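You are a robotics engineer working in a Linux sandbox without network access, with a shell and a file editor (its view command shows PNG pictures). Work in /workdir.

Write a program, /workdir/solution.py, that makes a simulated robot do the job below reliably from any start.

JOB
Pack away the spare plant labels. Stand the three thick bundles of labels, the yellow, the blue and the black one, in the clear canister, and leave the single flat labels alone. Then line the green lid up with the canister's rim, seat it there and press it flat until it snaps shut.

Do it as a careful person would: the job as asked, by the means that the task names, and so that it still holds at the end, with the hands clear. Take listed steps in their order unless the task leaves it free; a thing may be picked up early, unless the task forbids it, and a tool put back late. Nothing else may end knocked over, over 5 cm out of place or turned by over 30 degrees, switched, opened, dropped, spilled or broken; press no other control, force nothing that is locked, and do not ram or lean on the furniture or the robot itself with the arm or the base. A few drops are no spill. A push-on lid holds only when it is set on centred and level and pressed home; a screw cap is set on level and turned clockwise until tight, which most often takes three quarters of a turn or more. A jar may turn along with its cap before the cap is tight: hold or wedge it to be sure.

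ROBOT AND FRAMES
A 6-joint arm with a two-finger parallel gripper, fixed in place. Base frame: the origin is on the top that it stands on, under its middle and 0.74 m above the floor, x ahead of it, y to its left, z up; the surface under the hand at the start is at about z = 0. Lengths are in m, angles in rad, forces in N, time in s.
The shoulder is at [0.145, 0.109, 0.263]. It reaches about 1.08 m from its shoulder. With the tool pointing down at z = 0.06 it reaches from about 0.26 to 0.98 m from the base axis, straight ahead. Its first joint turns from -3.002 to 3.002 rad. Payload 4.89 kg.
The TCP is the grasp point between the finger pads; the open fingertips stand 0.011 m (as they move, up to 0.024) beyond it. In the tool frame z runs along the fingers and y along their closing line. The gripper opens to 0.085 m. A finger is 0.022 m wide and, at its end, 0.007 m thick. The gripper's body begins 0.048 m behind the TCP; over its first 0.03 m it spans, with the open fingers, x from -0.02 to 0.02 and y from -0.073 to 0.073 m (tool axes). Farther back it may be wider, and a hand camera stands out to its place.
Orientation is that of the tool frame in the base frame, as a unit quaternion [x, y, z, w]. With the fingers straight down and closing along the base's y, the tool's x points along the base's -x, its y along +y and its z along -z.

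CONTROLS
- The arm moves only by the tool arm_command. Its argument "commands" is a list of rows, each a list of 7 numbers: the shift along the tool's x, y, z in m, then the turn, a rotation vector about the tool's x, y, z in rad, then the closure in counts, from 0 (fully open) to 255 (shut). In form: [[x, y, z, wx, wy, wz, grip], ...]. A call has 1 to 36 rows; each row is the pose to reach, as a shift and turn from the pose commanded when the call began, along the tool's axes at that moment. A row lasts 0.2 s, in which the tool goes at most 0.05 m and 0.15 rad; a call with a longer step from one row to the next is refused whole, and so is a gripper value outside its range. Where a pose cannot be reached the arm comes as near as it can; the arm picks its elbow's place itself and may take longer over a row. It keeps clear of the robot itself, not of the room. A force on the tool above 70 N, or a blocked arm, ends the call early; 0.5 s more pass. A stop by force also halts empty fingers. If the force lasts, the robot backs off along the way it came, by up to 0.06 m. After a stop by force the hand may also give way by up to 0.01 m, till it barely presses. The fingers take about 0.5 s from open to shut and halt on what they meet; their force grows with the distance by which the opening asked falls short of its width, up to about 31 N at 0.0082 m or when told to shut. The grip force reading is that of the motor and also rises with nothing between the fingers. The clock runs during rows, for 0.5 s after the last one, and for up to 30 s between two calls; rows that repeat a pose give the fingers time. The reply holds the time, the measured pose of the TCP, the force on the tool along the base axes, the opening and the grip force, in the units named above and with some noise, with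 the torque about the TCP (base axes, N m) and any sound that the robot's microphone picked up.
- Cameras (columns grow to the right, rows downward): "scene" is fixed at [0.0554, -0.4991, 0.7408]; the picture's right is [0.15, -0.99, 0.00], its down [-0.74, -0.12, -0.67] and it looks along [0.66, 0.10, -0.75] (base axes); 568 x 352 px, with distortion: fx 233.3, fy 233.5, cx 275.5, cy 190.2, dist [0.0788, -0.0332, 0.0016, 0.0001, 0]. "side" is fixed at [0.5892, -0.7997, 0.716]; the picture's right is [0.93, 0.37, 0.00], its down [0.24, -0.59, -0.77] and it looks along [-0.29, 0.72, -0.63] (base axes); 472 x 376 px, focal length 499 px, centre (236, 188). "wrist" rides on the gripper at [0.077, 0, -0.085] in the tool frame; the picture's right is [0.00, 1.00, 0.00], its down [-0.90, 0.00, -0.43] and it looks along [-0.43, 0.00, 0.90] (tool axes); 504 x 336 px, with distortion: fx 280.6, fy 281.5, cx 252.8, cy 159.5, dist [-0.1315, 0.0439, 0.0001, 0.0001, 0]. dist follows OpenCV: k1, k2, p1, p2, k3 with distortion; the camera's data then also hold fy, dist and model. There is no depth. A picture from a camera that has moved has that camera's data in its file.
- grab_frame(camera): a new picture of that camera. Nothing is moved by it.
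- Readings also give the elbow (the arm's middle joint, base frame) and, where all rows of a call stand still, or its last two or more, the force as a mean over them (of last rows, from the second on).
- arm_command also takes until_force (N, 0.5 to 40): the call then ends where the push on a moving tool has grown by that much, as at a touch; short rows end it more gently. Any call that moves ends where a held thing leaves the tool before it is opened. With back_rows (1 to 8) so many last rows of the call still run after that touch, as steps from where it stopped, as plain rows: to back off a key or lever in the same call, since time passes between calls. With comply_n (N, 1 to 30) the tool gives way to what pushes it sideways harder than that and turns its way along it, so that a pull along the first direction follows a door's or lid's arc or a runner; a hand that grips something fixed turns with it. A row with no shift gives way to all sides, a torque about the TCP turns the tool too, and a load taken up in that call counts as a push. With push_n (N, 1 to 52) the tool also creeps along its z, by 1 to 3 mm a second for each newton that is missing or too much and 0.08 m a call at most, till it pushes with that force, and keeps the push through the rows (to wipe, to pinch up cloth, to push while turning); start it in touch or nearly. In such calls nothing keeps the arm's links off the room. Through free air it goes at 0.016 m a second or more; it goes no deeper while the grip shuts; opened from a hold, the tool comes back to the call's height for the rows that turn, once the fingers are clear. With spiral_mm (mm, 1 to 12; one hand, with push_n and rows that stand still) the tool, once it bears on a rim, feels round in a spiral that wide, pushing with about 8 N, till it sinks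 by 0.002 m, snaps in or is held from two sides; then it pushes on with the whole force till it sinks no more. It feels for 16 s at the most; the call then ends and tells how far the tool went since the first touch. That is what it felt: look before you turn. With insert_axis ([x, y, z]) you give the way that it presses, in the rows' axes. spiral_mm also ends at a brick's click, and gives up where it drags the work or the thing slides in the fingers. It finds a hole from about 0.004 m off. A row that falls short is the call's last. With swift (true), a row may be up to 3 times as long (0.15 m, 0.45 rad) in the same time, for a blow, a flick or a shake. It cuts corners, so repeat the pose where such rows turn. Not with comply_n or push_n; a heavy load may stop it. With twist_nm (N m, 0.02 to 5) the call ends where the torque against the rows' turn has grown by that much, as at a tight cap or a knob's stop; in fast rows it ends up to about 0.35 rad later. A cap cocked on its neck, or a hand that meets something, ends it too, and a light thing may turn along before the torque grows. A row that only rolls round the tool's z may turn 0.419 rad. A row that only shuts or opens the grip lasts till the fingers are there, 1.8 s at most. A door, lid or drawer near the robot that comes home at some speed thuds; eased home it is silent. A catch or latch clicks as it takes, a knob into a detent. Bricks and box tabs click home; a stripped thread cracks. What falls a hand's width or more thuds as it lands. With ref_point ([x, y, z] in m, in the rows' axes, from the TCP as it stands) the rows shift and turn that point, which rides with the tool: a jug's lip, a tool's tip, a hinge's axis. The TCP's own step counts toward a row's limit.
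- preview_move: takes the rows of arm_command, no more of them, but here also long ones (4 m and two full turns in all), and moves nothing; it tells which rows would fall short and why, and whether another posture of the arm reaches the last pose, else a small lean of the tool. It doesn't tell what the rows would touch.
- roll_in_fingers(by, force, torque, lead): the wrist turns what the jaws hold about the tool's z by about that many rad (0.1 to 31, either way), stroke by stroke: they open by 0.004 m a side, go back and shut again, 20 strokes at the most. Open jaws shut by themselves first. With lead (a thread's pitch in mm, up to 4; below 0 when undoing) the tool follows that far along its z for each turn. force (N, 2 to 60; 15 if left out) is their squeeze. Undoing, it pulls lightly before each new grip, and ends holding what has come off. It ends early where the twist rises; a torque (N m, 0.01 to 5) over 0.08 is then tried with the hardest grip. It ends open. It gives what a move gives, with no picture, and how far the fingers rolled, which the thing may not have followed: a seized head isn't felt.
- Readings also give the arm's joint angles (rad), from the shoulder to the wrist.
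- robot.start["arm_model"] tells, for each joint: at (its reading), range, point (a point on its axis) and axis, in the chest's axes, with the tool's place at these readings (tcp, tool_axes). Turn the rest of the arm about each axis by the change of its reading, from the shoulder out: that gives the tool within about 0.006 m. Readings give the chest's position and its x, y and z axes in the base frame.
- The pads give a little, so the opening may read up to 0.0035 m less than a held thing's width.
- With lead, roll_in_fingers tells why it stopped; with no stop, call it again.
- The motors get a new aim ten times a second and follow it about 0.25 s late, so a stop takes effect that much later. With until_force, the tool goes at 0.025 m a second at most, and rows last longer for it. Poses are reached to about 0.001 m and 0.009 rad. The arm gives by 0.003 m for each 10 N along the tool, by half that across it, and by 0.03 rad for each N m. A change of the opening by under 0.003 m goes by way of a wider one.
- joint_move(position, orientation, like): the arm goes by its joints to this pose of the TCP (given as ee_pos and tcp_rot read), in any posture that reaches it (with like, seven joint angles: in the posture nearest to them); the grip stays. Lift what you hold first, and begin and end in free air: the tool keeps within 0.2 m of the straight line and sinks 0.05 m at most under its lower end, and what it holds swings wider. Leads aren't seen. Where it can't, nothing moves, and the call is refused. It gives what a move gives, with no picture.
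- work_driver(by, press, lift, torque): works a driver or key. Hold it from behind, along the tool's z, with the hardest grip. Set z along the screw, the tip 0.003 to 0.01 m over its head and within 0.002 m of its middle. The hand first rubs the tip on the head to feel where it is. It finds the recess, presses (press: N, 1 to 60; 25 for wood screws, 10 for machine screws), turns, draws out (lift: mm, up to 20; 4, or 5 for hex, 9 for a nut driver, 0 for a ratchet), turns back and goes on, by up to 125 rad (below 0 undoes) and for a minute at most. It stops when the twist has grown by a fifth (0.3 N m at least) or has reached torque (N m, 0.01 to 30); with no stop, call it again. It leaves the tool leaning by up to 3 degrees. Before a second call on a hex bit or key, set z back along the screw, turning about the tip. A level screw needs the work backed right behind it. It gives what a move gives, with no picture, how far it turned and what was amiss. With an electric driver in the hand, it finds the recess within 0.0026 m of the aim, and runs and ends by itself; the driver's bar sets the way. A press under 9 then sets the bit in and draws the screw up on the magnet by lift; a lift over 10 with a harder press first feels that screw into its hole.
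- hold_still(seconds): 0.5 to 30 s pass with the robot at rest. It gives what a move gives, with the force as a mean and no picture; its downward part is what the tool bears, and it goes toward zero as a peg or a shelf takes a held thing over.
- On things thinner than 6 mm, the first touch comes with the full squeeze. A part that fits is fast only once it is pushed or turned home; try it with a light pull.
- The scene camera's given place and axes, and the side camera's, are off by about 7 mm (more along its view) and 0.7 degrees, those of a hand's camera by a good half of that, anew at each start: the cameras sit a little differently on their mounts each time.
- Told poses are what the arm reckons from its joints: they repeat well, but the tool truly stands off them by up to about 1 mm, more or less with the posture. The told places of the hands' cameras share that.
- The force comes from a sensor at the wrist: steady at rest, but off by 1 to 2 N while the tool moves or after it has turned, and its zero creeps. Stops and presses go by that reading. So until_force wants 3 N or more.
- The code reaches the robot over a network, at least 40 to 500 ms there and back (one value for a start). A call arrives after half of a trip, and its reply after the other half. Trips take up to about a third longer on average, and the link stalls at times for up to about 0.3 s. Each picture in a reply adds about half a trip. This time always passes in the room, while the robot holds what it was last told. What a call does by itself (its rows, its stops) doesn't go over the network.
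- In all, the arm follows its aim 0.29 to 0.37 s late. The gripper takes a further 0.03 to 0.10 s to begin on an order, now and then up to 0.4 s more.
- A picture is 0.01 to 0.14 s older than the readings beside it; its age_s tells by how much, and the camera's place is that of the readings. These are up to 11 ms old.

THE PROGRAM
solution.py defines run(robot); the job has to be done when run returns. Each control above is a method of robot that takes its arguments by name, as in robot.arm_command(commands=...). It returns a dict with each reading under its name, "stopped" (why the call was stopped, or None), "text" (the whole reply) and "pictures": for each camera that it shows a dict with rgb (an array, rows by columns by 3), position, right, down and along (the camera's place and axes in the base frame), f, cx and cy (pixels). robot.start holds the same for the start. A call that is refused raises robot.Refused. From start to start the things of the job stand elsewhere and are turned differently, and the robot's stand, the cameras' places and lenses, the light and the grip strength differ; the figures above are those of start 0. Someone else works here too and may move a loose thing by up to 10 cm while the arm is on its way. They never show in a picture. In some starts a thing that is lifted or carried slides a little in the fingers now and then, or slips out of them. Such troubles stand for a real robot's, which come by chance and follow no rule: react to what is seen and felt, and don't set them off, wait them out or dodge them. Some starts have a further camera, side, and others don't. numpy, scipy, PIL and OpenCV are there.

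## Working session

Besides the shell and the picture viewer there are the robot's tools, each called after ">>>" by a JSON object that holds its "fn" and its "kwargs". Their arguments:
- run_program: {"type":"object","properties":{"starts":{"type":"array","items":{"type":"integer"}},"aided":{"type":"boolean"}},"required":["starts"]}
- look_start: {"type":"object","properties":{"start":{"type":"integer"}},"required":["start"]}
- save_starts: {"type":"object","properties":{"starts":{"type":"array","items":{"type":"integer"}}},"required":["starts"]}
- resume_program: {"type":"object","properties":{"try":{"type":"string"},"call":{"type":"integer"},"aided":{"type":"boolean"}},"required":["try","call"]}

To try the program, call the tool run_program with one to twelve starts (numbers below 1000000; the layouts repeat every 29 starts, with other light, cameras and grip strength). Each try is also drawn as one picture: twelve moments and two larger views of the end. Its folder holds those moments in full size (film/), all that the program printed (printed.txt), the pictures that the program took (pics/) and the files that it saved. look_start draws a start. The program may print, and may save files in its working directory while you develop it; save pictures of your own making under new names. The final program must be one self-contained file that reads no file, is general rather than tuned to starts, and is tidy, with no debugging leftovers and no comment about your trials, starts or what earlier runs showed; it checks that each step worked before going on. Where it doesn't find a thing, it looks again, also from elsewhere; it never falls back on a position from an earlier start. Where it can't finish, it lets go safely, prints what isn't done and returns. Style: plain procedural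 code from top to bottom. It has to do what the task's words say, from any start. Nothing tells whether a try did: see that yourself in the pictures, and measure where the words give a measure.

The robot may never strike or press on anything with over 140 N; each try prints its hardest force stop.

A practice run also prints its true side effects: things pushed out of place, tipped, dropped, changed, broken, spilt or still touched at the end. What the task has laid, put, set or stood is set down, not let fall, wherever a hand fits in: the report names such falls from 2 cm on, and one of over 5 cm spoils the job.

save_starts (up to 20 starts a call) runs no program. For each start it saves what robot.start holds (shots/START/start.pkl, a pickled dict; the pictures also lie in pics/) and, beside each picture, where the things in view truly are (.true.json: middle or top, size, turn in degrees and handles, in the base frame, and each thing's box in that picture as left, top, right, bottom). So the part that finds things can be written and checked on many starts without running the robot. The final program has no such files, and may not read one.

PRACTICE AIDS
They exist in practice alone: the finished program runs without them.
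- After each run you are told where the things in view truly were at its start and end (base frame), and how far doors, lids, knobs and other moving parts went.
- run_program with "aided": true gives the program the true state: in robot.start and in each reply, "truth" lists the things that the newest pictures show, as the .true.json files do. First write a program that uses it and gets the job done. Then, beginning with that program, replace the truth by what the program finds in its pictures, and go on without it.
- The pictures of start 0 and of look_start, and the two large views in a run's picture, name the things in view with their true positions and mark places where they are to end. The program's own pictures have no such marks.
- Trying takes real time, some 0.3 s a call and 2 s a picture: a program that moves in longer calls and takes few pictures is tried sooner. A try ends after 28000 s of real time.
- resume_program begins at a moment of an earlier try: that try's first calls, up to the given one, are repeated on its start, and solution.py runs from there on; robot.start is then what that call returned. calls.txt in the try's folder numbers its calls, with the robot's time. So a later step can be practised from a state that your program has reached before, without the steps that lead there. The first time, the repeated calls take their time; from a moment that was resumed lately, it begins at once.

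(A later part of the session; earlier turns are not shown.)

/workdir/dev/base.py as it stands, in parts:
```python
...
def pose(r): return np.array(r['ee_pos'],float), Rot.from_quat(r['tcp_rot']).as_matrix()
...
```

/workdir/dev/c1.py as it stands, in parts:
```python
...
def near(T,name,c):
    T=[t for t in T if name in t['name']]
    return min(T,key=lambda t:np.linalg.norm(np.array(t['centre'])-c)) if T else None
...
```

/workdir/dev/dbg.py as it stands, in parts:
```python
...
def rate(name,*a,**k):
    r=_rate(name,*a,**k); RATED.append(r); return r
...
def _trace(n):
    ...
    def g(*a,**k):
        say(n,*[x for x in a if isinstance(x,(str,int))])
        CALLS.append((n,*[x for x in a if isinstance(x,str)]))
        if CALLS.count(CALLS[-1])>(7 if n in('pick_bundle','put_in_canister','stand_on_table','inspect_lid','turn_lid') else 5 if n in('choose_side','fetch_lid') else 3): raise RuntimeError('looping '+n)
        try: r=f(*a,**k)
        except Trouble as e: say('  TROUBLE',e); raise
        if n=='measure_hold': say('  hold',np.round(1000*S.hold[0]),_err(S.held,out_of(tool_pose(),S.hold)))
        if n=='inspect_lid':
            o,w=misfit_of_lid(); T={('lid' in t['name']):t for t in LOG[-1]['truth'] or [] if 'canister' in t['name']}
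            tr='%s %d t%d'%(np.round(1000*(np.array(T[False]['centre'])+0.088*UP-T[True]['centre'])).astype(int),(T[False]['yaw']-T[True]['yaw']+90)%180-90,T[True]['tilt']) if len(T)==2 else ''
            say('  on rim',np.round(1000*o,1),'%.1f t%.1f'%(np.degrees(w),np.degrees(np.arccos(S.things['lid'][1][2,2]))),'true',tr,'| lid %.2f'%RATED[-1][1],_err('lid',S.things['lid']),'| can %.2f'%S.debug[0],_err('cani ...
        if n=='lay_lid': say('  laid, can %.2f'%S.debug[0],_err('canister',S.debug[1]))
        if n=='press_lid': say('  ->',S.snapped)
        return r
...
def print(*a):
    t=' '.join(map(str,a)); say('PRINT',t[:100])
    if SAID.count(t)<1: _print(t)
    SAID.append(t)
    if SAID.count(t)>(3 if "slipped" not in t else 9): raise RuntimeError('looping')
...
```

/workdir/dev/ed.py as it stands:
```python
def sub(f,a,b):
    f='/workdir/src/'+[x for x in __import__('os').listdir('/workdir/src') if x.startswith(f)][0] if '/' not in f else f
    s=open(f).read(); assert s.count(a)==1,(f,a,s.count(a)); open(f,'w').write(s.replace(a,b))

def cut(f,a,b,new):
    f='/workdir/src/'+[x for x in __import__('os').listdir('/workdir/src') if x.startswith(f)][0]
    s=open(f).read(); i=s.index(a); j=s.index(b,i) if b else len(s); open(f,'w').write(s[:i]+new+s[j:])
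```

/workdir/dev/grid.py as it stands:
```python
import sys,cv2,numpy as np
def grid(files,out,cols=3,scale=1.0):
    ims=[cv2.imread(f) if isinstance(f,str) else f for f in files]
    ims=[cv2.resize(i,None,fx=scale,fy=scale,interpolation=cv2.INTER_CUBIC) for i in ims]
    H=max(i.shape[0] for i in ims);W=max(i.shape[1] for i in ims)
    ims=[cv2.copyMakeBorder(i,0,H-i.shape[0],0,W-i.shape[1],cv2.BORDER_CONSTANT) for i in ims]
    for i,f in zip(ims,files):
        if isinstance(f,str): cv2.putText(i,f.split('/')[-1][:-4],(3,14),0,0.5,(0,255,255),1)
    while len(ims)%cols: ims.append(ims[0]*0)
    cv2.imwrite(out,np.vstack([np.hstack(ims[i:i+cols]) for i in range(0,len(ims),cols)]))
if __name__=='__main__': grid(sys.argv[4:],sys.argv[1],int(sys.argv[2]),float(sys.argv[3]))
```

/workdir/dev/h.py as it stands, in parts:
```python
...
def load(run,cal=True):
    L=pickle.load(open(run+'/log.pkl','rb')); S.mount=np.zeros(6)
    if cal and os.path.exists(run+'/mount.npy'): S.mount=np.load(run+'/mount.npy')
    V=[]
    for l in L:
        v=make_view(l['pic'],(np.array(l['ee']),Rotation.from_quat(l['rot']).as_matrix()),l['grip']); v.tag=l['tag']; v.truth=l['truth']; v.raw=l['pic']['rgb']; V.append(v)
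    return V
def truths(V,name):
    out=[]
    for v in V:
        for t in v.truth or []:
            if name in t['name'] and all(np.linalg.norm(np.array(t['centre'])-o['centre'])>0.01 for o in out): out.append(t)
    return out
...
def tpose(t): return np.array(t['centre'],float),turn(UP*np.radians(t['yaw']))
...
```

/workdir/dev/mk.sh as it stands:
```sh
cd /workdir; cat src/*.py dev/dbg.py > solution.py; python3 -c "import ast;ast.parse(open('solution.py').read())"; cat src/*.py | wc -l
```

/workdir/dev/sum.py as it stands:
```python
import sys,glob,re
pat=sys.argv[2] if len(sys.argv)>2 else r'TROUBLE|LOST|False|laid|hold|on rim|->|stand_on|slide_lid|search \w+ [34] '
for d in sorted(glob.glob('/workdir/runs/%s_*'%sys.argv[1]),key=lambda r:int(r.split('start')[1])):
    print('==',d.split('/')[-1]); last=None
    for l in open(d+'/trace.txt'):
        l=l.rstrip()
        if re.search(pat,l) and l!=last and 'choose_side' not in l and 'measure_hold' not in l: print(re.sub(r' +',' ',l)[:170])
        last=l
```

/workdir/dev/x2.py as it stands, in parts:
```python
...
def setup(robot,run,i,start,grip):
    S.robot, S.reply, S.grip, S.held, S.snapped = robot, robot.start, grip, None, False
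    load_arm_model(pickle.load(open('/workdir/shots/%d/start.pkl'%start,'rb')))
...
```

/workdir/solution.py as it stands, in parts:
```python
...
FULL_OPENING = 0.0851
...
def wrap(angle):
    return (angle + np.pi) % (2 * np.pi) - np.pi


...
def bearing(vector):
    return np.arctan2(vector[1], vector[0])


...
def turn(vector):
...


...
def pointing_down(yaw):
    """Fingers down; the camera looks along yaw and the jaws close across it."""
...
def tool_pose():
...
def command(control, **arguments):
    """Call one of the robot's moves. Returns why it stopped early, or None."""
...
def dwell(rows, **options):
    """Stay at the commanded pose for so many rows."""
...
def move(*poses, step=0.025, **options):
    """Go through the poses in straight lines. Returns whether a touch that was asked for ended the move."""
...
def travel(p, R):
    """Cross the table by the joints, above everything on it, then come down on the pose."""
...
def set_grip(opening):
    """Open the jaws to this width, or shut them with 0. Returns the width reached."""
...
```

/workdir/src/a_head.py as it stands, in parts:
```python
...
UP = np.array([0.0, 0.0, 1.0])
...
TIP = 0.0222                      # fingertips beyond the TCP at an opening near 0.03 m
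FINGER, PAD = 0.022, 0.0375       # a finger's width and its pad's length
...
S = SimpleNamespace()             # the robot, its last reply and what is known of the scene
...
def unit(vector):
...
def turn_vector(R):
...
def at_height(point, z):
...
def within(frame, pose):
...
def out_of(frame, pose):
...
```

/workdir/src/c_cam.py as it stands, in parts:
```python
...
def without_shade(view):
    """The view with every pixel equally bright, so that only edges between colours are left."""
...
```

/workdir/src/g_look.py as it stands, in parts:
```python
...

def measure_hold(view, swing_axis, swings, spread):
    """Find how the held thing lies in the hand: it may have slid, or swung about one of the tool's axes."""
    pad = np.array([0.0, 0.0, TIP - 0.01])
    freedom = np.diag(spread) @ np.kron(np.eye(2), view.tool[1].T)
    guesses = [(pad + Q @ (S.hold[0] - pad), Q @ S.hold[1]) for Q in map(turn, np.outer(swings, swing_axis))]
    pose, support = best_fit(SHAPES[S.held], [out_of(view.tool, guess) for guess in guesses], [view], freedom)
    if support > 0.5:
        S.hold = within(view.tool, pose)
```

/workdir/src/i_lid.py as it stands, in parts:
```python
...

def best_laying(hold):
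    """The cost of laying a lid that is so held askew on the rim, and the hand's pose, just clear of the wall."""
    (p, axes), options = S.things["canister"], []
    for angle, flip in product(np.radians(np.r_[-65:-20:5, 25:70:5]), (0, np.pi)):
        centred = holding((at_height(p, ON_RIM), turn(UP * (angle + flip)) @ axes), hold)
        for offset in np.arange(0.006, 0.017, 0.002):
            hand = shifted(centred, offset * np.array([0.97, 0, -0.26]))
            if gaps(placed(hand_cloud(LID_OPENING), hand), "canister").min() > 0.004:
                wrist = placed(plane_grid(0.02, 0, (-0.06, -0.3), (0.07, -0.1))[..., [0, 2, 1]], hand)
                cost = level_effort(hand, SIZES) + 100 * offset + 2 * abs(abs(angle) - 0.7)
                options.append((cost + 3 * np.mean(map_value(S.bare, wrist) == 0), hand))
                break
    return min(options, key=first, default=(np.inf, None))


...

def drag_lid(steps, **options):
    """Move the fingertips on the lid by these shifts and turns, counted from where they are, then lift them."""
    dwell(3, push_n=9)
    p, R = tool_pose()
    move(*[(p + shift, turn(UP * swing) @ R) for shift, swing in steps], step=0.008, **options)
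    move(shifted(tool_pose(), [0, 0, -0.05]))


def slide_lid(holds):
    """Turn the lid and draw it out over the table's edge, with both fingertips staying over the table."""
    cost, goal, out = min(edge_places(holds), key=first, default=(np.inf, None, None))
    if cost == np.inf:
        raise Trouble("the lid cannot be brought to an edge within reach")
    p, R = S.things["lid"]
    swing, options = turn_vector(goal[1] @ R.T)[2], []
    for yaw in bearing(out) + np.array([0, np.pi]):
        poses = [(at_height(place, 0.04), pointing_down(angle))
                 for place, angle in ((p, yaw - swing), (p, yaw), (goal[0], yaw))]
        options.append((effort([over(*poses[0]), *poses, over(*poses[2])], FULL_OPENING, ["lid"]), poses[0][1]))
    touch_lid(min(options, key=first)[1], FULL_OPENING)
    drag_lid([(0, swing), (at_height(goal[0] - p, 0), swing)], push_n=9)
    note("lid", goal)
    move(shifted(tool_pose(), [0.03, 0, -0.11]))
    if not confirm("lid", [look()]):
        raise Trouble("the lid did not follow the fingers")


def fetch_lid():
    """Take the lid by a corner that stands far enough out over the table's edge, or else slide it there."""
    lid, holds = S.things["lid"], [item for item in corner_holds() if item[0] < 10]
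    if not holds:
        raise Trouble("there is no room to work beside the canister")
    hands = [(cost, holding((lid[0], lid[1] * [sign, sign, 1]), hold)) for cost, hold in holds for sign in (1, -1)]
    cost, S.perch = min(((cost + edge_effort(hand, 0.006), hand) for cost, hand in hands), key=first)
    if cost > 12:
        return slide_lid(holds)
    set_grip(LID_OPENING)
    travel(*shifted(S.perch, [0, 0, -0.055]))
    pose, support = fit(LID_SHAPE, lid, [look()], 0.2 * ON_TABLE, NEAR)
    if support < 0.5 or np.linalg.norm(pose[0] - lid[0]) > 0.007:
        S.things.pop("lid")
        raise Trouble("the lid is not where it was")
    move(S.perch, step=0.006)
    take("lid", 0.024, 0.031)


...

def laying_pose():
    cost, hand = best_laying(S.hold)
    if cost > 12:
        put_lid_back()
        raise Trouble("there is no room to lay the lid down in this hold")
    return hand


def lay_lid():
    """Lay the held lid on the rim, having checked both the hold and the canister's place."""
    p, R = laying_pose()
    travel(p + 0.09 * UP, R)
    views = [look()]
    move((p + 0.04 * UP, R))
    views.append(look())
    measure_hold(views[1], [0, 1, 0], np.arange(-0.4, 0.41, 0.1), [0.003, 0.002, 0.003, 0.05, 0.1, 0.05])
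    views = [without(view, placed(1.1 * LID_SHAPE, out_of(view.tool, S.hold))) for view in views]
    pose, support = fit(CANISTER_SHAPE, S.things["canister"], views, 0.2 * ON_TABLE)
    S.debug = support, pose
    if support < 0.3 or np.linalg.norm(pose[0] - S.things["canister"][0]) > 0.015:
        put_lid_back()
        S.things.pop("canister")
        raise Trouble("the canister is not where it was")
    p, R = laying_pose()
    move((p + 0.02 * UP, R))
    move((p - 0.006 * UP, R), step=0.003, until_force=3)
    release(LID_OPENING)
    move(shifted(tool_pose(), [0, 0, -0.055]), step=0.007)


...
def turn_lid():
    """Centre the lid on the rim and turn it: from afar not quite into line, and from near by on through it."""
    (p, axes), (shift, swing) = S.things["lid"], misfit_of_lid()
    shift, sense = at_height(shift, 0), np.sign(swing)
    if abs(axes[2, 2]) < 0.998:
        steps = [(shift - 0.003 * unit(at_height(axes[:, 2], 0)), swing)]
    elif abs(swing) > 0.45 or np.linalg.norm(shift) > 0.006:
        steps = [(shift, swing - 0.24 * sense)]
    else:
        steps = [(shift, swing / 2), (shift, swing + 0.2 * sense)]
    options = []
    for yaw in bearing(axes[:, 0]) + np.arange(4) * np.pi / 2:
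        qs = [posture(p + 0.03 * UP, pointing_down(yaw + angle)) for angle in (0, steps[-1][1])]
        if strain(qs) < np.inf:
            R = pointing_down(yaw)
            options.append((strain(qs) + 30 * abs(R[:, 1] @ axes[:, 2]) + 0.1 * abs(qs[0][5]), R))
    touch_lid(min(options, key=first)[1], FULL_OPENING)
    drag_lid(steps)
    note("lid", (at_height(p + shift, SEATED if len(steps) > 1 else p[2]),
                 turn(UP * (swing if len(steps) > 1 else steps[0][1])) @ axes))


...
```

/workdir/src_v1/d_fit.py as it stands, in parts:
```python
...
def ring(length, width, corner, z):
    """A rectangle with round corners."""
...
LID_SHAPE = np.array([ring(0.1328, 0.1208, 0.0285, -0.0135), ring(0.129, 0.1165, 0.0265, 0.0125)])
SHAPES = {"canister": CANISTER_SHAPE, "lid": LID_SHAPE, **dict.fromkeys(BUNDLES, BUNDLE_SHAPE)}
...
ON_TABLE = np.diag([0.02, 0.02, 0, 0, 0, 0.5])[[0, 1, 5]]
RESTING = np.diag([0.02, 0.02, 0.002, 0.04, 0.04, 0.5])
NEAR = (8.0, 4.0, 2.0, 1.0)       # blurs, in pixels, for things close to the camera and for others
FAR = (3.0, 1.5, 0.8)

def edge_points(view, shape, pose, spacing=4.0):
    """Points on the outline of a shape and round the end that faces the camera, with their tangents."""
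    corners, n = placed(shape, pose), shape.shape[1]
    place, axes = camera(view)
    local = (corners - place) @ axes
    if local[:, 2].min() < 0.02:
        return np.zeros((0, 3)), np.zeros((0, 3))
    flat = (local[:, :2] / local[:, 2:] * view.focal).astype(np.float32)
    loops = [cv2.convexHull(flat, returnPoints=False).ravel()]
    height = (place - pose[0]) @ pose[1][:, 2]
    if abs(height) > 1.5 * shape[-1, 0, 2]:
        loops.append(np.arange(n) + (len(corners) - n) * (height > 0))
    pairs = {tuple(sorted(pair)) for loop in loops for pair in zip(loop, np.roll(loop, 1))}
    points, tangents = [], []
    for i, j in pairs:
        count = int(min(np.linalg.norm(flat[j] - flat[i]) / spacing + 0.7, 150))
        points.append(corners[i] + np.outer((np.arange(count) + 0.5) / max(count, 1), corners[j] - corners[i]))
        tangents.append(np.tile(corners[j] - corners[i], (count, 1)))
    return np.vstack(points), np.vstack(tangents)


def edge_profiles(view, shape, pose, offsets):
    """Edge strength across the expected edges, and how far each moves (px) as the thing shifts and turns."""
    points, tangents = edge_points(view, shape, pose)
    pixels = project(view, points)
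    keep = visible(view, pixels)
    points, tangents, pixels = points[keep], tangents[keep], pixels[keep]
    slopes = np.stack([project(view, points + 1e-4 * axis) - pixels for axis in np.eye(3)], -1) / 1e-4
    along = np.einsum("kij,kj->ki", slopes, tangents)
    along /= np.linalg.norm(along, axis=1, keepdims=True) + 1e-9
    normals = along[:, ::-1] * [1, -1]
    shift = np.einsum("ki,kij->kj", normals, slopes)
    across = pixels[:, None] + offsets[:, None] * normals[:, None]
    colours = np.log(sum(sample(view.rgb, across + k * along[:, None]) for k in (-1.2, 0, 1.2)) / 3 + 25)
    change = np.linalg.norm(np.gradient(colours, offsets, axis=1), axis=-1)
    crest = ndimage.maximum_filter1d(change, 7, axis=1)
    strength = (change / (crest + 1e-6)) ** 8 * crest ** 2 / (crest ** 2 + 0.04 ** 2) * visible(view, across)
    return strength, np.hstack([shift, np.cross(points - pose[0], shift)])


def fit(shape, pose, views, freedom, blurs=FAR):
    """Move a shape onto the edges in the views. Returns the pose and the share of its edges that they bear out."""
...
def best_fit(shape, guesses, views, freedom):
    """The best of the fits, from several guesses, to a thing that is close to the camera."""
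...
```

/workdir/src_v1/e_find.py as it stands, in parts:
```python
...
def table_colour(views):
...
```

View /workdir/out/a.png

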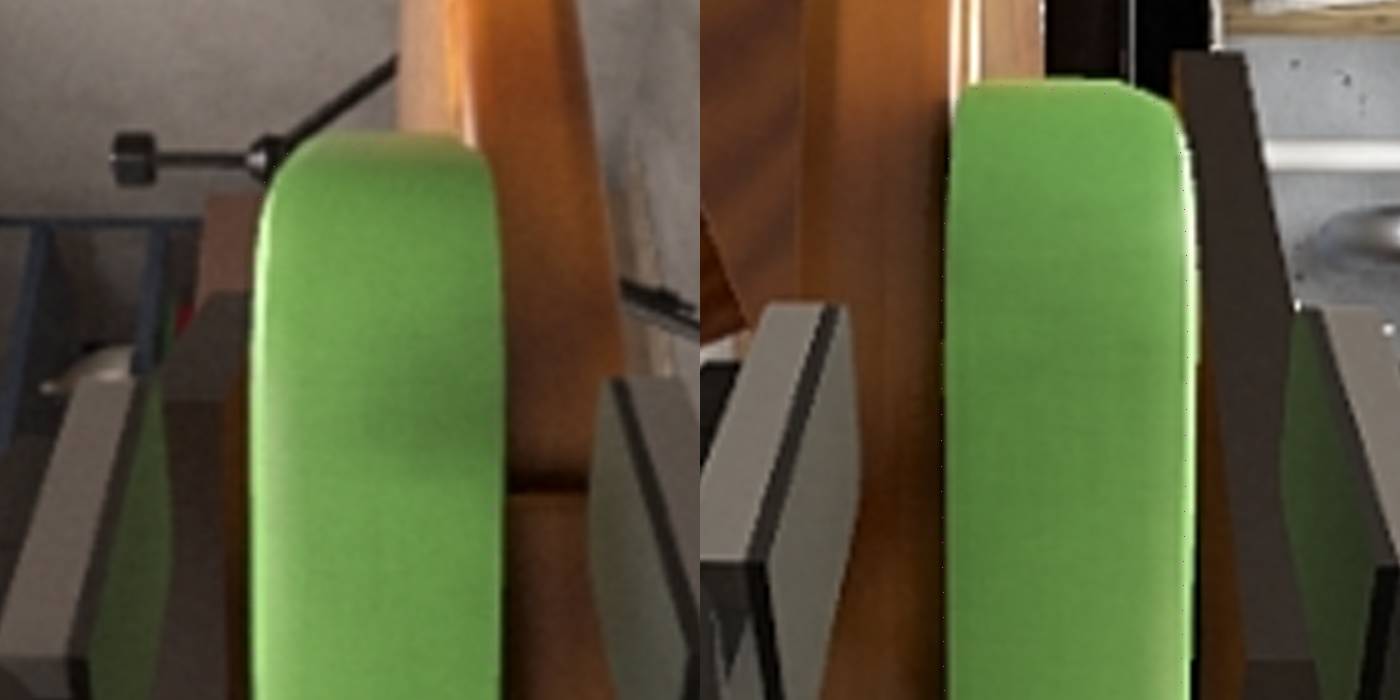

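```bash
cd /workdir; cat > dev/t34.py <<'E'
exec(open('/workdir/dev/h.py').read())
def shape(*rs): return np.array([ring(0.1328-2*d,0.1208-2*d,0.0285-d,z) for d,z in rs])
C={'old':LID_SHAPE,'A':shape((0,-0.0135),(0.001,0.009),(0.004,0.0137)),'B':shape((0,-0.0137),(0.0005,0.008),(0.003,0.0138)),'C':shape((0,-0.0137),(0.0025,0.0137)),'D':shape((0,-0.0137),(0.001,0.0095),(0.0055,0.014))}
D=[]
for r in sorted(glob.glob('runs/06[2-9]_*/log.pkl')):
    run=r[:-8]; L=pickle.load(open(r,'rb')); D.append((run,L,load(run,False)))
for name,sh in C.items():
    E={'edge':[],'top':[],'round':[]}
    for run,L,V in D:
        for i,l in enumerate(L):
            S.mount=l['mount']; t=[t for t in l['truth'] or [] if 'canister lid' in t['name']]
            if not t or t[0]['tilt']>1 or i<17: continue
            t=t[0]; p,R=tpose(t); p[2]-=0.0005*(p[2]<0.1 or p[2]>0.19)
            if l['tag']=='fetch_lid': k='edge'; pose,s=fit(sh,(p,R),[V[i]],0.2*ON_TABLE,NEAR)
            elif l['tag'] in('touch_lid','slide_lid'): k='top'; pose,s=fit(sh,(p,R),[without_shade(V[i])],ON_TABLE)
            elif l['tag']=='look_from' and L[i-1]['tag']==L[i-2]['tag']=='look_from' and p[2]>0.1: k='round'; pose,s=fit(sh,(p,R),list(map(without_shade,V[i-2:i+1])),RESTING)
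            else: continue
            d=1000*(pose[0]-p); a=unit(at_height(V[i].axes[:,2],0)); E[k].append([d@a,d@np.cross(a,UP),d[2],s])
    print(name,*['%s m%s s%s'%(k,np.round(np.mean(e,0),2),np.round(np.std(e,0)[:3],1)) for k,e in E.items()])
E
python3 dev/t34.py
```

```text
old edge m[-5.35 -0.38  0.    0.7 ] s[3.4 0.8 0. ] top m[-0.64 -0.6   0.    0.64] s[0.7 0.5 0. ] round m[ 0.83  0.03 -0.67  0.57] s[0.5 0.4 0.4]
A edge m[-5.72 -0.62  0.    0.64] s[5.8 0.7 0. ] top m[ 0.88 -0.57  0.    0.46] s[0.9 0.7 0. ] round m[ 1.65 -0.26  0.66  0.49] s[0.7 0.4 0.4]
B edge m[-4.3  -0.15  0.    0.65] s[5.6 0.7 0. ] top m[-0.46 -0.63  0.    0.53] s[0.7 0.6 0. ] round m[ 1.44 -0.15 -0.4   0.53] s[0.5 0.3 0.3]
C edge m[-4.39 -0.04  0.    0.65] s[5.5 0.8 0. ] top m[-0.91 -0.62  0.    0.58] s[0.7 0.5 0. ] round m[ 1.08 -0.17 -1.    0.53] s[0.6 0.3 0.4]
D edge m[-4.41 -0.53  0.    0.64] s[5.3 0.9 0. ] top m[ 1.02 -0.42  0.    0.41] s[1.1 0.6 0. ] round m[0.82 0.05 1.76 0.51] s[0.4 0.5 0.3]
```

```bash
cd /workdir; awk '$2>305 && $2<322' runs/062_start3/calls.txt; cat > dev/x3.py <<'E'
def state():
    r=S.robot.grab_frame(camera='wrist'); T={('lid' in t['name']):t for t in r['truth'] if 'canister' in t['name']}
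    return T[True],T.get(False)
def run(robot):
    setup(robot,'062_start3',37,3,0); set_grip(FULL_OPENING)
    l,c=state(); R0=pointing_down(np.radians(l['yaw'])+np.pi*(abs(wrap(np.radians(l['yaw'])-bearing(l['centre'])))>1.6)); sw=0.35*np.sign(wrap(2*np.radians(c['yaw']-l['yaw'])))
    travel(at_height(l['centre'],0.34),R0); R=R0
    for force,bal in ((9,0),(9,1),(16,0),(16,1),(25,0),(25,1),(5,1),(5,0)):
        l,c=state(); p=np.array(l['centre'])
        move((at_height(p,0.235),R)); dwell(3); t0=np.array(S.reply['wrist_torque']); f0=np.array(S.reply['wrist_force'])
        move((at_height(p,0.21),R),step=0.004,until_force=4); dwell(5,push_n=force); dwell(3)
        tq=lambda:'%.2f'%((np.array(S.reply['wrist_torque'])-t0)@tool_pose()[1][:,0])
        out=[tq()]
        for _ in range(2*bal):
            a=0.04*float(tq()); command(robot.arm_command,commands=[[0,0,0,a,0,0,S.grip]]*4); out.append(tq())
        q,Q=tool_pose(); F=S.reply['wrist_force'][2]-f0[2]
        move((q,turn(UP*sw)@Q),step=0.008); out.append(tq()); F2=S.reply['wrist_force'][2]-f0[2]
        R=turn(UP*sw)@R; move((at_height(p,0.30),R)); l2,c2=state()
        print(force,bal,'F %.1f %.1f'%(F,F2),out,'turned',(l2['yaw']-l['yaw']+90)%180-90,'shift',1000*(np.array(l2['centre'])-p),'can',c2 and (c2['centre'],c2['yaw'])); sw=-sw
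E
cat src/*.py dev/x2.py dev/x3.py > solution.py
```

```text
174 305.4 s joint_move
175 306.3 s arm_command
176 306.3 s grab_frame
177 308.4 s joint_move
178 310.4 s joint_move
179 311.2 s arm_command
180 311.3 s grab_frame
181 313.0 s arm_command
182 315.6 s joint_move
183 318.2 s joint_move
184 319.2 s arm_command
185 320.1 s arm_command
186 320.2 s grab_frame
187 321.8 s arm_command
```

>>> {"fn": "resume_program", "kwargs": {"try": "runs/062_start3", "call": 186, "aided": true}}

```text
start 3: the program ran to its end; ended at 429 s after 85 calls; force stops 0; side effects: none; picture: runs/063_start3/film.png
truly, at the start (base frame, m): bundle of plant labels middle [0.644, -0.342, 0.069], turned -36.0 degrees; label canister middle [0.408, -0.472, 0.092], turned -46.0 degrees; bundle of plant labels middle [0.274, -0.338, 0.069], turned 59.0 degrees; bundle of plant labels middle [0.537, -0.24, 0.069], turned 16.0 degrees; canister lid middle [0.594, -0.042, 0.014], turned 135.0 degrees
truly, at the end (base frame, m): bundle of plant labels middle [0.43, -0.454, 0.073], turned -136.0 degrees; label canister middle [0.409, -0.474, 0.092], turned -46.0 degrees; bundle of plant labels middle [0.39, -0.494, 0.073], turned 45.0 degrees; bundle of plant labels middle [0.409, -0.473, 0.073], turned 45.0 degrees; canister lid middle [0.409, -0.477, 0.198], turned -113.0 degrees; garden marker middle [0.487, -0.567, 0.009], turned 131.0 degrees; marker cap middle [0.528, -0.532, 0.01], turned 131.0 degrees; wooden dibber middle [0.56, -0.373, 0.007], turned -141.0 degrees; plant label middle [0.392, -0.272, 0.001], turned 133.0 degrees; seed packet middle [0.441, -0.715, 0.02], turned 140.0 degrees; plant label middle [0.413, -0.246, 0.001], turned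 140.0 degrees; plant label middle [0.433, -0.22, 0.001], turned 133.0 degrees; seed packet middle [0.424, -0.764, 0.005], turned 141.0 degrees; seed packet middle [0.382, -0.758, 0.003], turned 79.0 degrees; seed packet middle [0.461, -0.758, 0.001], turned 123.0 degrees; plant label middle [0.454, -0.194, 0.001], turned 138.0 degrees
truly, parts that move: plant mister trigger turns from 0 (shut) to 20 (open) degrees: -0 at the start, -0 to -0 on the way, -0 at the end
9 0 F 8.9 8.2 ['0.02', '-0.17'] turned 13.0 shift [ 0. -1.  0.] can ([0.408, -0.472, 0.092], -46.0)
9 1 F 9.1 9.3 ['-0.02', '0.04', '-0.02', '-0.10'] turned -14.0 shift [1. 0. 0.] can ([0.408, -0.472, 0.092], -46.0)
16 0 F 15.9 11.6 ['0.18', '0.01'] turned 16.0 shift [ 1. -1.  0.] can ([0.408, -0.473, 0.092], -46.0)
16 1 F 16.5 14.2 ['-0.09', '-0.03', '-0.06', '-0.02'] turned -17.0 shift [ 2. -1.  0.] can ([0.409, -0.473, 0.092], -46.0)
25 0 F 25.0 20.7 ['0.24', '0.06'] turned 19.0 shift [ 1. -2.  0.] can ([0.409, -0.474, 0.092], -45.0)
25 1 F 23.4 22.6 ['-0.06', '-0.03', '0.02', '-0.20'] turned -18.0 shift [ 2. -1.  0.] can ([0.409, -0.474, 0.092], -46.0)
5 1 F 4.2 4.7 ['0.08', '0.08', '-0.01', '-0.05'] turned 6.0 shift [0. 6. 0.] can ([0.409, -0.474, 0.092], -46.0)
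5 0 F 4.2 5.8 ['-0.04', '-0.09'] turned -10.0 shift [1. 0. 0.] can ([0.409, -0.474, 0.092], -46.0)
```

```bash
cd /workdir; python3 - <<'E'
exec(open('dev/ed.py').read())
sub('i_','''def best_laying(hold):
    """The cost of laying a lid that is so held askew on the rim, and the hand's pose, just clear of the wall."""
''','''def best_laying(hold, near=None):
    """The cost of laying a lid that is so held askew on the rim, and the hand's pose, just clear of the wall.

    The hand's axes may be asked to stay near given ones."""
''')
sub('i_','''        for offset in np.arange(0.006, 0.017, 0.002):
''','''        if near is not None and np.linalg.norm(turn_vector(centred[1] @ near.T)) > 0.35:
            continue
        for offset in np.arange(0.006, 0.017 if near is None else 0.021, 0.002):
''')
sub('i_','''def laying_pose():
    cost, hand = best_laying(S.hold)
''','''def laying_pose(near=None):
    cost, hand = best_laying(S.hold, near)
''')
sub('i_','''    p, R = laying_pose()
    move((p + 0.02 * UP, R))
    move((p - 0.006 * UP, R), step=0.003, until_force=3)
''','''    p, R = laying_pose(R)
    move((p + 0.03 * UP, R))
    move((p - 0.005 * UP, R), step=0.003, until_force=6)
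''')
sub('i_',"np.linalg.norm(pose[0] - lid[0]) > 0.007","np.linalg.norm(pose[0] - lid[0]) > 0.015")
sub('i_','''def drag_lid(steps, **options):
    """Move the fingertips on the lid by these shifts and turns, counted from where they are, then lift them."""
    dwell(3, push_n=9)
''','''def drag_lid(steps, force, **options):
    """Press the fingertips on the lid, move them by these shifts and turns from where they are, and lift them."""
    dwell(4, push_n=force)
''')
sub('i_',"swing)], push_n=9)","swing)], 9, push_n=9)")
sub('i_',"    drag_lid(steps)\n","    drag_lid(steps, 18 if abs(axes[2, 2]) > 0.998 else 8)\n")
sub('i_','''    measure_hold(views[1], [0, 1, 0], np.arange(-0.4, 0.41, 0.1), [0.003, 0.002, 0.003, 0.05, 0.1, 0.05])
''','''    measure_hold(without_shade(views[1]))
''')
cut('g_','def measure_hold','','''def measure_hold(view):
    """Find how the held lid lies in the hand: it may have slid, swung round between the pads, or drooped."""
    pad, (middle, axes) = np.array([0.0, 0.0, TIP - PAD / 2]), S.hold
    freedom = np.diag([0.004, 0.002, 0.004, 0.05, 0.1, 0.05]) @ np.kron(np.eye(2), view.tool[1].T)
    turns = [turn(swing * axes[:, 2]) @ turn(droop * unit(np.cross(axes[:, 2], middle - pad)))
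             for swing in np.arange(-0.3, 0.31, 0.1) for droop in (0, 0.15)]
    guesses = [out_of(view.tool, (pad + Q @ (middle - pad), Q @ axes)) for Q in turns]
    pose, support = best_fit(LID_SHAPE, guesses, [view], freedom)
    if support > 0.5:
        S.hold = within(view.tool, pose)


''')
s=open('dev/dbg.py').read().replace("5 if n in('choose_side','fetch_lid')","7 if n in('choose_side','fetch_lid')"); open('dev/dbg.py','w').write(s)
E
sh dev/mk.sh
```

```text
1386
```

>>> {"fn": "run_program", "kwargs": {"starts": [15,20,16,19,7], "aided": true}}

```text
start 15: the program ran to its end; ended at 846 s after 453 calls; force stops 0; side effects: none; picture: runs/064_start15/film.png
truly, at the start (base frame, m): bundle of plant labels middle [0.455, -0.091, 0.069], turned 151.0 degrees; label canister middle [0.45, -0.435, 0.092], turned 26.0 degrees; bundle of plant labels middle [0.31, -0.267, 0.069], turned -28.0 degrees; bundle of plant labels middle [0.571, -0.221, 0.069], turned -10.0 degrees
truly, at the end (base frame, m): bundle of plant labels middle [0.464, -0.463, 0.073], turned -65.0 degrees; label canister middle [0.451, -0.435, 0.092], turned 25.0 degrees; bundle of plant labels middle [0.44, -0.408, 0.073], turned 115.0 degrees; bundle of plant labels middle [0.455, -0.433, 0.073], turned 116.0 degrees; canister lid middle [0.451, -0.435, 0.18], turned 24.0 degrees; marker cap middle [0.528, -0.532, 0.01], turned 131.0 degrees; wooden dibber middle [0.56, -0.373, 0.007], turned -141.0 degrees; garden marker middle [0.487, -0.567, 0.009], turned 131.0 degrees; plant label middle [0.392, -0.272, 0.001], turned 133.0 degrees; plant label middle [0.413, -0.246, 0.001], turned 140.0 degrees; plant label middle [0.445, -0.223, 0.001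], turned 126.0 degrees; plant label middle [0.454, -0.194, 0.001], turned 138.0 degrees
truly, parts that move: plant mister trigger turns from 0 (shut) to 20 (open) degrees: -0 at the start, -0 to -0 on the way, -0 at the end; soil blocker plunger slides from 0 (shut) to 53 (open) mm: -0 at the start, -0 to -0 on the way, -0 at the end
the yellow bundle slipped out
the yellow bundle is not where it was
the black bundle slipped out
Done: the three bundles stand in the canister, and its lid has snapped shut.

start 20: the program ran to its end; ended at 506 s after 296 calls; force stops 0; side effects: none; picture: runs/064_start20/film.png
truly, at the start (base frame, m): bundle of plant labels middle [0.718, -0.162, 0.069], turned -65.0 degrees; label canister middle [0.324, -0.542, 0.092], turned -58.0 degrees; bundle of plant labels middle [0.285, -0.23, 0.069], turned -8.0 degrees; bundle of plant labels middle [0.31, -0.18, 0.069], turned -6.0 degrees
truly, at the end (base frame, m): bundle of plant labels middle [0.35, -0.527, 0.073], turned -148.0 degrees; label canister middle [0.324, -0.542, 0.092], turned -58.0 degrees; bundle of plant labels middle [0.301, -0.557, 0.073], turned 32.0 degrees; bundle of plant labels middle [0.326, -0.542, 0.073], turned 32.0 degrees; canister lid middle [0.324, -0.542, 0.179], turned 123.0 degrees; garden marker middle [0.487, -0.567, 0.009], turned 131.0 degrees; soil block middle [0.154, -0.663, 0.026], turned 130.0 degrees; soil block middle [0.189, -0.703, 0.026], turned 132.0 degrees; soil block middle [0.115, -0.618, 0.026], turned 131.0 degrees; soil block middle [0.225, -0.744, 0.026], turned 131.0 degrees; marker cap middle [0.528, -0.532, 0.01], turned 131.0 degrees; seed packet middle [0.441, -0.715, 0.02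], turned 140.0 degrees; soil block middle [0.117, -0.694, 0.026], turned 132.0 degrees; soil block middle [0.153, -0.735, 0.026], turned 131.0 degrees; seed packet middle [0.382, -0.758, 0.003], turned 79.0 degrees; soil block middle [0.078, -0.649, 0.026], turned 131.0 degrees
truly, parts that move: plant mister trigger turns from 0 (shut) to 20 (open) degrees: -0 at the start, -0 to -0 on the way, -0 at the end
the blue bundle slipped out
Done: the three bundles stand in the canister, and its lid has snapped shut.

start 16: the program ran to its end; ended at 563 s after 321 calls; force stops 0; side effects: none; picture: runs/064_start16/film.png
truly, at the start (base frame, m): bundle of plant labels middle [0.646, -0.484, 0.069], turned -41.0 degrees; label canister middle [0.306, -0.528, 0.092], turned -148.0 degrees; bundle of plant labels middle [0.33, -0.386, 0.069], turned 156.0 degrees; bundle of plant labels middle [0.332, -0.18, 0.069], turned -65.0 degrees
truly, at the end (base frame, m): bundle of plant labels middle [0.323, -0.554, 0.073], turned -57.0 degrees; label canister middle [0.306, -0.529, 0.092], turned -148.0 degrees; bundle of plant labels middle [0.293, -0.503, 0.073], turned 122.0 degrees; bundle of plant labels middle [0.307, -0.528, 0.073], turned -58.0 degrees; canister lid middle [0.306, -0.529, 0.18], turned -147.0 degrees; soil block middle [0.154, -0.663, 0.026], turned 130.0 degrees; soil block middle [0.189, -0.703, 0.026], turned 132.0 degrees; soil block middle [0.115, -0.618, 0.026], turned 131.0 degrees; garden marker middle [0.487, -0.567, 0.009], turned 131.0 degrees; soil block middle [0.225, -0.744, 0.026], turned 131.0 degrees; marker cap middle [0.528, -0.532, 0.01], turned 131.0 degrees; soil block middle [0.117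, -0.694, 0.026], turned 132.0 degrees; seed packet middle [0.441, -0.715, 0.02], turned 140.0 degrees; soil block middle [0.153, -0.735, 0.026], turned 131.0 degrees; soil block middle [0.078, -0.649, 0.026], turned 131.0 degrees; seed packet middle [0.129, -0.395, 0.001], turned -49.0 degrees
truly, parts that move: plant mister trigger turns from 0 (shut) to 20 (open) degrees: -0 at the start, -0 to -0 on the way, -0 at the end
the yellow bundle slipped out
the yellow bundle is not where it was
Done: the three bundles stand in the canister, and its lid has snapped shut.

start 19: the program ran to its end; ended at 445 s after 269 calls; force stops 0; side effects: none; picture: runs/064_start19/film.png
truly, at the start (base frame, m): bundle of plant labels middle [0.412, -0.141, 0.069], turned 122.0 degrees; label canister middle [0.272, -0.542, 0.092], turned 75.0 degrees; bundle of plant labels middle [0.211, -0.274, 0.069], turned -7.0 degrees; bundle of plant labels middle [0.496, -0.274, 0.069], turned 133.0 degrees
truly, at the end (base frame, m): bundle of plant labels middle [0.3, -0.551, 0.073], turned 165.0 degrees; label canister middle [0.272, -0.542, 0.092], turned 76.0 degrees; bundle of plant labels middle [0.241, -0.535, 0.073], turned -14.0 degrees; bundle of plant labels middle [0.269, -0.542, 0.073], turned 165.0 degrees; canister lid middle [0.272, -0.542, 0.179], turned -104.0 degrees; soil block middle [0.154, -0.663, 0.026], turned 130.0 degrees; soil block middle [0.115, -0.618, 0.026], turned 131.0 degrees; soil block middle [0.189, -0.703, 0.026], turned 132.0 degrees; soil block middle [0.225, -0.744, 0.026], turned 131.0 degrees; soil block middle [0.117, -0.694, 0.026], turned 132.0 degrees; soil block middle [0.078, -0.649, 0.026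], turned 131.0 degrees; soil block middle [0.153, -0.735, 0.026], turned 131.0 degrees; garden marker middle [0.487, -0.567, 0.009], turned 131.0 degrees; seed packet middle [0.129, -0.395, 0.001], turned -49.0 degrees; soil block middle [0.188, -0.775, 0.026], turned 132.0 degrees; soil block middle [0.08, -0.725, 0.026], turned 130.0 degrees
truly, parts that move: plant mister trigger turns from 0 (shut) to 20 (open) degrees: -0 at the start, -0 to -0 on the way, -0 at the end; soil blocker plunger slides from 0 (shut) to 53 (open) mm: -0 at the start, -0 to -0 on the way, -0 at the end
the blue bundle slipped out
Done: the three bundles stand in the canister, and its lid has snapped shut.

start 7: the program ran to its end; ended at 455 s after 268 calls; force stops 0; side effects: none; picture: runs/064_start7/film.png
truly, at the start (base frame, m): bundle of plant labels middle [0.598, 0.162, 0.069], turned -124.0 degrees; label canister middle [0.415, -0.216, 0.092], turned 78.0 degrees; bundle of plant labels middle [0.312, -0.234, 0.069], turned 94.0 degrees; bundle of plant labels middle [0.257, -0.182, 0.069], turned -34.0 degrees; plant label middle [0.458, -0.016, 0.001], turned -177.0 degrees; plant label middle [0.462, -0.049, 0.001], turned 178.0 degrees; plant label middle [0.466, -0.082, 0.001], turned -175.0 degrees; canister lid middle [0.45, 0.19, 0.014], turned 180.0 degrees; plant label middle [0.47, -0.115, 0.001], turned 178.0 degrees
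truly, at the end (base frame, m): bundle of plant labels middle [0.445, -0.222, 0.073], turned 168.0 degrees; label canister middle [0.415, -0.217, 0.092], turned 78.0 degrees; bundle of plant labels middle [0.388, -0.211, 0.073], turned 169.0 degrees; bundle of plant labels middle [0.415, -0.217, 0.073], turned -12.0 degrees; canister lid middle [0.415, -0.217, 0.179], turned 79.0 degrees; plant label middle [0.47, -0.115, 0.001], turned 178.0 degrees; plant label middle [0.466, -0.082, 0.001], turned -175.0 degrees; plant label middle [0.462, -0.049, 0.001], turned 178.0 degrees; seed packet middle [0.371, -0.388, 0.001], turned -4.0 degrees; plant label middle [0.458, -0.016, 0.001], turned -177.0 degrees
truly, parts that move: soil blocker plunger slides from 0 (shut) to 53 (open) mm: -0 at the start, -0 to -0 on the way, -0 at the end; plant mister trigger turns from 0 (shut) to 20 (open) degrees: -0 at the start, -0 to -0 on the way, -0 at the end
Done: the three bundles stand in the canister, and its lid has snapped shut.
```

```bash
cd /workdir; python3 dev/sum.py 064 'TROUBLE|LOST|False|laid|hold|on rim|->|stand_on|put_lid'
```

```text
== 064_start7
26 189s stand_on_table
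38 327s hold [-65. -0. 34.] e[-2 4 2] y-2.3 t0/2
38 336s laid, can 0.59 e[-3 4 0] y0.2 t0/0
41 355s on rim [-14.1 4.3 -16.9] 38.6 t0.5 true [-14 4 -18] 39 t0 | lid 0.59 e[ 1 -1 -1] y0.0 t0/0 | can 0.72 e[0 0 0] y-0.4 t0/0
45 394s on rim [ -1.1 -0.2 -16.5] 14.6 t0.1 true [ -1 0 -18] 15 t0 | lid 0.61 e[ 0 -1 -1] y0.3 t0/0 | can 0.82 e[ 0 -1 0] y-0.1 t0/0
49 434s on rim [-0.2 -1. 1. ] -0.1 t0.4 true [0 0 0] -1 t0 | lid 0.62 e[ 1 0 -1] y-0.5 t0/0 | can 0.85 e[ 0 -1 0] y0.4 t0/0
50 455s -> True
== 064_start15
18 122s TROUBLE the yellow bundle slipped out
23 160s stand_on_table
23 168s TROUBLE the yellow bundle slipped out
26 189s confirm blue 0.01 e[ 54 -40 56] y51.4 t0/90 LOST
27 202s confirm yellow 0.27 e[ 2 -2 5] y87.8 t89/90 LOST
27 202s TROUBLE the yellow bundle is not where it was
32 242s stand_on_table
41 353s stand_on_table
50 464s TROUBLE the black bundle slipped out
55 506s stand_on_table
60 570s TROUBLE the black bundle slipped out
72 710s hold [-64. 1. 40.] e[4 8 1] y-0.7 t1/1
72 720s laid, can 0.64 e[3 3 0] y0.5 t0/0
75 740s on rim [ 0. 14.9 -17.8] -35.5 t0.7 true [ 0 15 -18] -36 t0 | lid 0.56 e[2 0 0] y0.2 t0/0 | can 0.68 e[ 2 -1 0] y0.7 t0/0
79 782s on rim [ -0.5 0.9 -17.6] -14.9 t0.6 true [ 0 1 -18] -15 t0 | lid 0.57 e[ 2 -1 0] y0.6 t0/0 | can 0.77 e[ 1 -1 0] y0.6 t0/0
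83 824s on rim [ 0.4 -0.6 0.6] 1.7 t0.8 true [1 0 0] 1 t0 | lid 0.57 e[ 2 0 -1] y0.3 t0/0 | can 0.80 e[ 2 -1 0] y1.0 t0/0
84 846s -> True
== 064_start16
18 114s TROUBLE the yellow bundle slipped out
23 149s confirm yellow 0.54 e[ 1 0 -2] y-0.7 t89/90 LOST
23 149s TROUBLE the yellow bundle is not where it was
28 183s stand_on_table
48 427s hold [-64. -0. 35.] e[-1 -1 2] y-1.6 t0/1
48 436s laid, can 0.61 e[ 0 -3 0] y-0.6 t0/0
51 460s on rim [ 9. -8.7 -17.6] 33.5 t1.4 true [ 9 -7 -18] 34 t0 | lid 0.52 e[0 1 0] y-0.2 t1/0 | can 0.76 e[ 0 -1 0] y-0.7 t0/0
55 501s on rim [ 1.6 -0.7 -17.4] 15.8 t1.1 true [ 1 1 -18] 15 t0 | lid 0.49 e[ 0 1 -1] y-0.7 t1/0 | can 0.82 e[ 0 -1 0] y0.1 t0/0
59 542s on rim [ 0.8 -0.6 0.2] -0.2 t1.3 true [0 0 0] -1 t0 | lid 0.52 e[0 0 0] y-0.6 t1/0 | can 0.85 e[1 0 0] y0.2 t0/0
60 563s -> True
== 064_start19
22 147s TROUBLE the blue bundle slipped out
38 318s hold [-64. -0. 37.] e[ 0 -2 2] y-3.3 t0/1
38 327s laid, can 0.64 e[-1 -4 0] y-0.4 t0/0
41 348s on rim [ 7.2 -4.5 -17. ] 61.2 t1.0 true [ 7 -4 -18] 61 t0 | lid 0.50 e[-1 1 -1] y0.4 t0/0 | can 0.75 e[-1 0 0] y0.6 t0/0
45 388s on rim [ -1.3 0.4 -16.8] 18.2 t1.0 true [ -1 1 -18] 18 t0 | lid 0.53 e[-1 1 -1] y0.3 t1/0 | can 0.80 e[-1 0 0] y0.5 t0/0
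49 425s on rim [-0.4 0.1 0.9] 0.3 t1.4 true [0 0 0] 0 t0 | lid 0.51 e[-1 0 -1] y0.1 t1/0 | can 0.84 e[-1 0 0] y0.4 t0/0
50 445s -> True
== 064_start20
22 149s stand_on_table
27 199s TROUBLE the blue bundle slipped out
43 375s hold [-61. -0. 38.] e[ 1 -2 1] y1.9 t0/1
43 384s laid, can 0.48 e[ 1 -7 0] y-0.3 t0/0
46 406s on rim [ -5. -6.8 -16.7] 37.1 t2.0 true [ -5 -6 -18] 37 t0 | lid 0.49 e[ 0 1 -1] y-0.4 t1/0 | can 0.78 e[0 0 0] y-0.3 t0/0
50 446s on rim [ -1.3 0.2 -16.4] 18.0 t1.3 true [ -2 1 -18] 16 t0 | lid 0.49 e[ 0 1 -2] y-1.1 t1/0 | can 0.80 e[1 0 0] y1.0 t0/0
54 485s on rim [ 0.7 -0.9 1.2] 0.8 t1.7 true [0 0 0] -1 t0 | lid 0.49 e[ 0 0 -1] y-0.8 t1/0 | can 0.82 e[ 0 -1 0] y1.0 t0/0
55 506s -> True
```

```bash
cd /workdir; cat > dev/t35.py <<'E'
exec(open('/workdir/dev/h.py').read())
src=open('src/d_fit.py').read(); i=src.index('def edge_points'); j=src.index('def edge_profiles')
D=[]
for r in sorted(glob.glob('runs/06[2-9]_*/log.pkl')):
    run=r[:-8]; L=pickle.load(open(r,'rb')); V=load(run,False); D.append((run,L,V,table_colour(V[:14])))
def shape(*rs): return np.array([ring(0.1328-2*d,0.1208-2*d,0.0285-d,z) for d,z in rs])
for name,sil,sh in (('old',0,LID_SHAPE),('sil',1,LID_SHAPE),('silA',1,shape((0,-0.0135),(0.001,0.009),(0.004,0.0137))),('silE',1,shape((0,-0.0135),(0.0015,0.0105)))):
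    exec(src[i:j].replace('if abs(height)','if not sil and abs(height)')); SHAPES['lid']=sh
    E={'top':[],'round':[],'survey':[]}
    for run,L,V,wood in D:
        S.wood=wood
        for k,l in enumerate(L):
            S.mount=L[max(k,17)]['mount']; t=[t for t in l['truth'] or [] if 'canister lid' in t['name']]
            if k==13: t=truths(V[:14],'canister lid')
            if not t or t[0]['tilt']>1: continue
            t=t[0]; p,R=tpose(t); p[2]-=0.0005*(p[2]<0.1 or p[2]>0.19)
            if k==13: key='survey'; pose,s=rate('lid',(p,R),ON_TABLE,V[:14])
            elif l['tag'] in('touch_lid','slide_lid'): key='top'; pose,s=rate('lid',(p,R),ON_TABLE,[V[k]],(5.0,*FAR))
            elif k>17 and l['tag']=='look_from' and L[k-1]['tag']==L[k-2]['tag']=='look_from' and p[2]>0.1: key='round'; pose,s=rate('lid',(p,R),RESTING,V[k-2:k+1],(5.0,*FAR))
            else: continue
            E[key].append([*1000*(pose[0]-p),np.degrees(np.arccos(min(1,pose[1][2,2]))),s])
    print(name,*['\n  %s m%s s%s min %.2f maxtilt %.1f'%(k,np.round(np.mean(e,0),2),np.round(np.std(e,0),2),np.min(e,0)[-1],np.max(e,0)[3]) for k,e in E.items()])
E
python3 dev/t35.py
```

```text
numpy/_core/fromnumeric.py:3860: RuntimeWarning: Mean of empty slice.
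  return _methods._mean(a, axis=axis, dtype=dtype,
numpy/_core/_methods.py:144: RuntimeWarning: invalid value encountered in scalar divide
  ret = ret.dtype.type(ret / rcount)
numpy/_core/_methods.py:222: RuntimeWarning: Degrees of freedom <= 0 for slice
  ret = _var(a, axis=axis, dtype=dtype, out=out, ddof=ddof,
numpy/_core/_methods.py:180: RuntimeWarning: invalid value encountered in divide
  arrmean = um.true_divide(arrmean, div, out=arrmean,
numpy/_core/_methods.py:214: RuntimeWarning: invalid value encountered in scalar divide
  ret = ret.dtype.type(ret / rcount)
Traceback (most recent call last):
  File "/workdir/dev/t35.py", line 22, in <module>
    print(name,*['\n  %s m%s s%s min %.2f maxtilt %.1f'%(k,np.round(np.mean(e,0),2),np.round(np.std(e,0),2),np.min(e,0)[-1],np.max(e,0)[3]) for k,e in E.items()])
                                                                                                            ~~~~~~^^^^^
ValueError: zero-size array to reduction operation minimum which has no identity
```

```bash
cd /workdir; sed -i "s/t=truths(V\[:14\],'canister lid')/t=truths(V[:17],'canister lid')/; s/for k,e in E.items()\])/for k,e in E.items() if e])/" dev/t35.py; python3 dev/t35.py
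```

```text
old 
  top m[0.32 0.22 0.   0.   0.61] s[0.94 0.9  0.   0.   0.08] min 0.44 maxtilt 0.0 
  round m[ 0.3   0.35 -0.61  0.91  0.55] s[0.87 0.59 0.45 0.44 0.05] min 0.49 maxtilt 1.9 
  survey m[ 0.55 -0.15  0.    0.    0.65] s[0.85 0.48 0.   0.   0.03] min 0.60 maxtilt 0.0
sil 
  top m[0.49 0.16 0.   0.   0.68] s[0.97 0.68 0.   0.   0.08] min 0.49 maxtilt 0.0 
  round m[ 0.4   0.4  -0.16  1.13  0.66] s[0.88 0.54 0.43 0.42 0.04] min 0.60 maxtilt 1.8 
  survey m[ 0.83 -0.52  0.    0.    0.76] s[0.87 0.47 0.   0.   0.02] min 0.72 maxtilt 0.0
silA 
  top m[0.73 0.17 0.   0.   0.67] s[1.03 0.73 0.   0.   0.07] min 0.51 maxtilt 0.0 
  round m[0.43 0.41 0.63 1.15 0.66] s[0.88 0.54 0.42 0.43 0.05] min 0.58 maxtilt 1.9 
  survey m[ 0.91 -0.55  0.    0.    0.78] s[0.87 0.47 0.   0.   0.02] min 0.76 maxtilt 0.0
silE 
  top m[0.63 0.16 0.   0.   0.66] s[0.97 0.68 0.   0.   0.07] min 0.48 maxtilt 0.0 
  round m[0.42 0.43 0.97 1.25 0.65] s[0.87 0.52 0.46 0.49 0.05] min 0.57 maxtilt 1.9 
  survey m[ 0.89 -0.53  0.    0.    0.77] s[0.86 0.46 0.   0.   0.02] min 0.74 maxtilt 0.0
```

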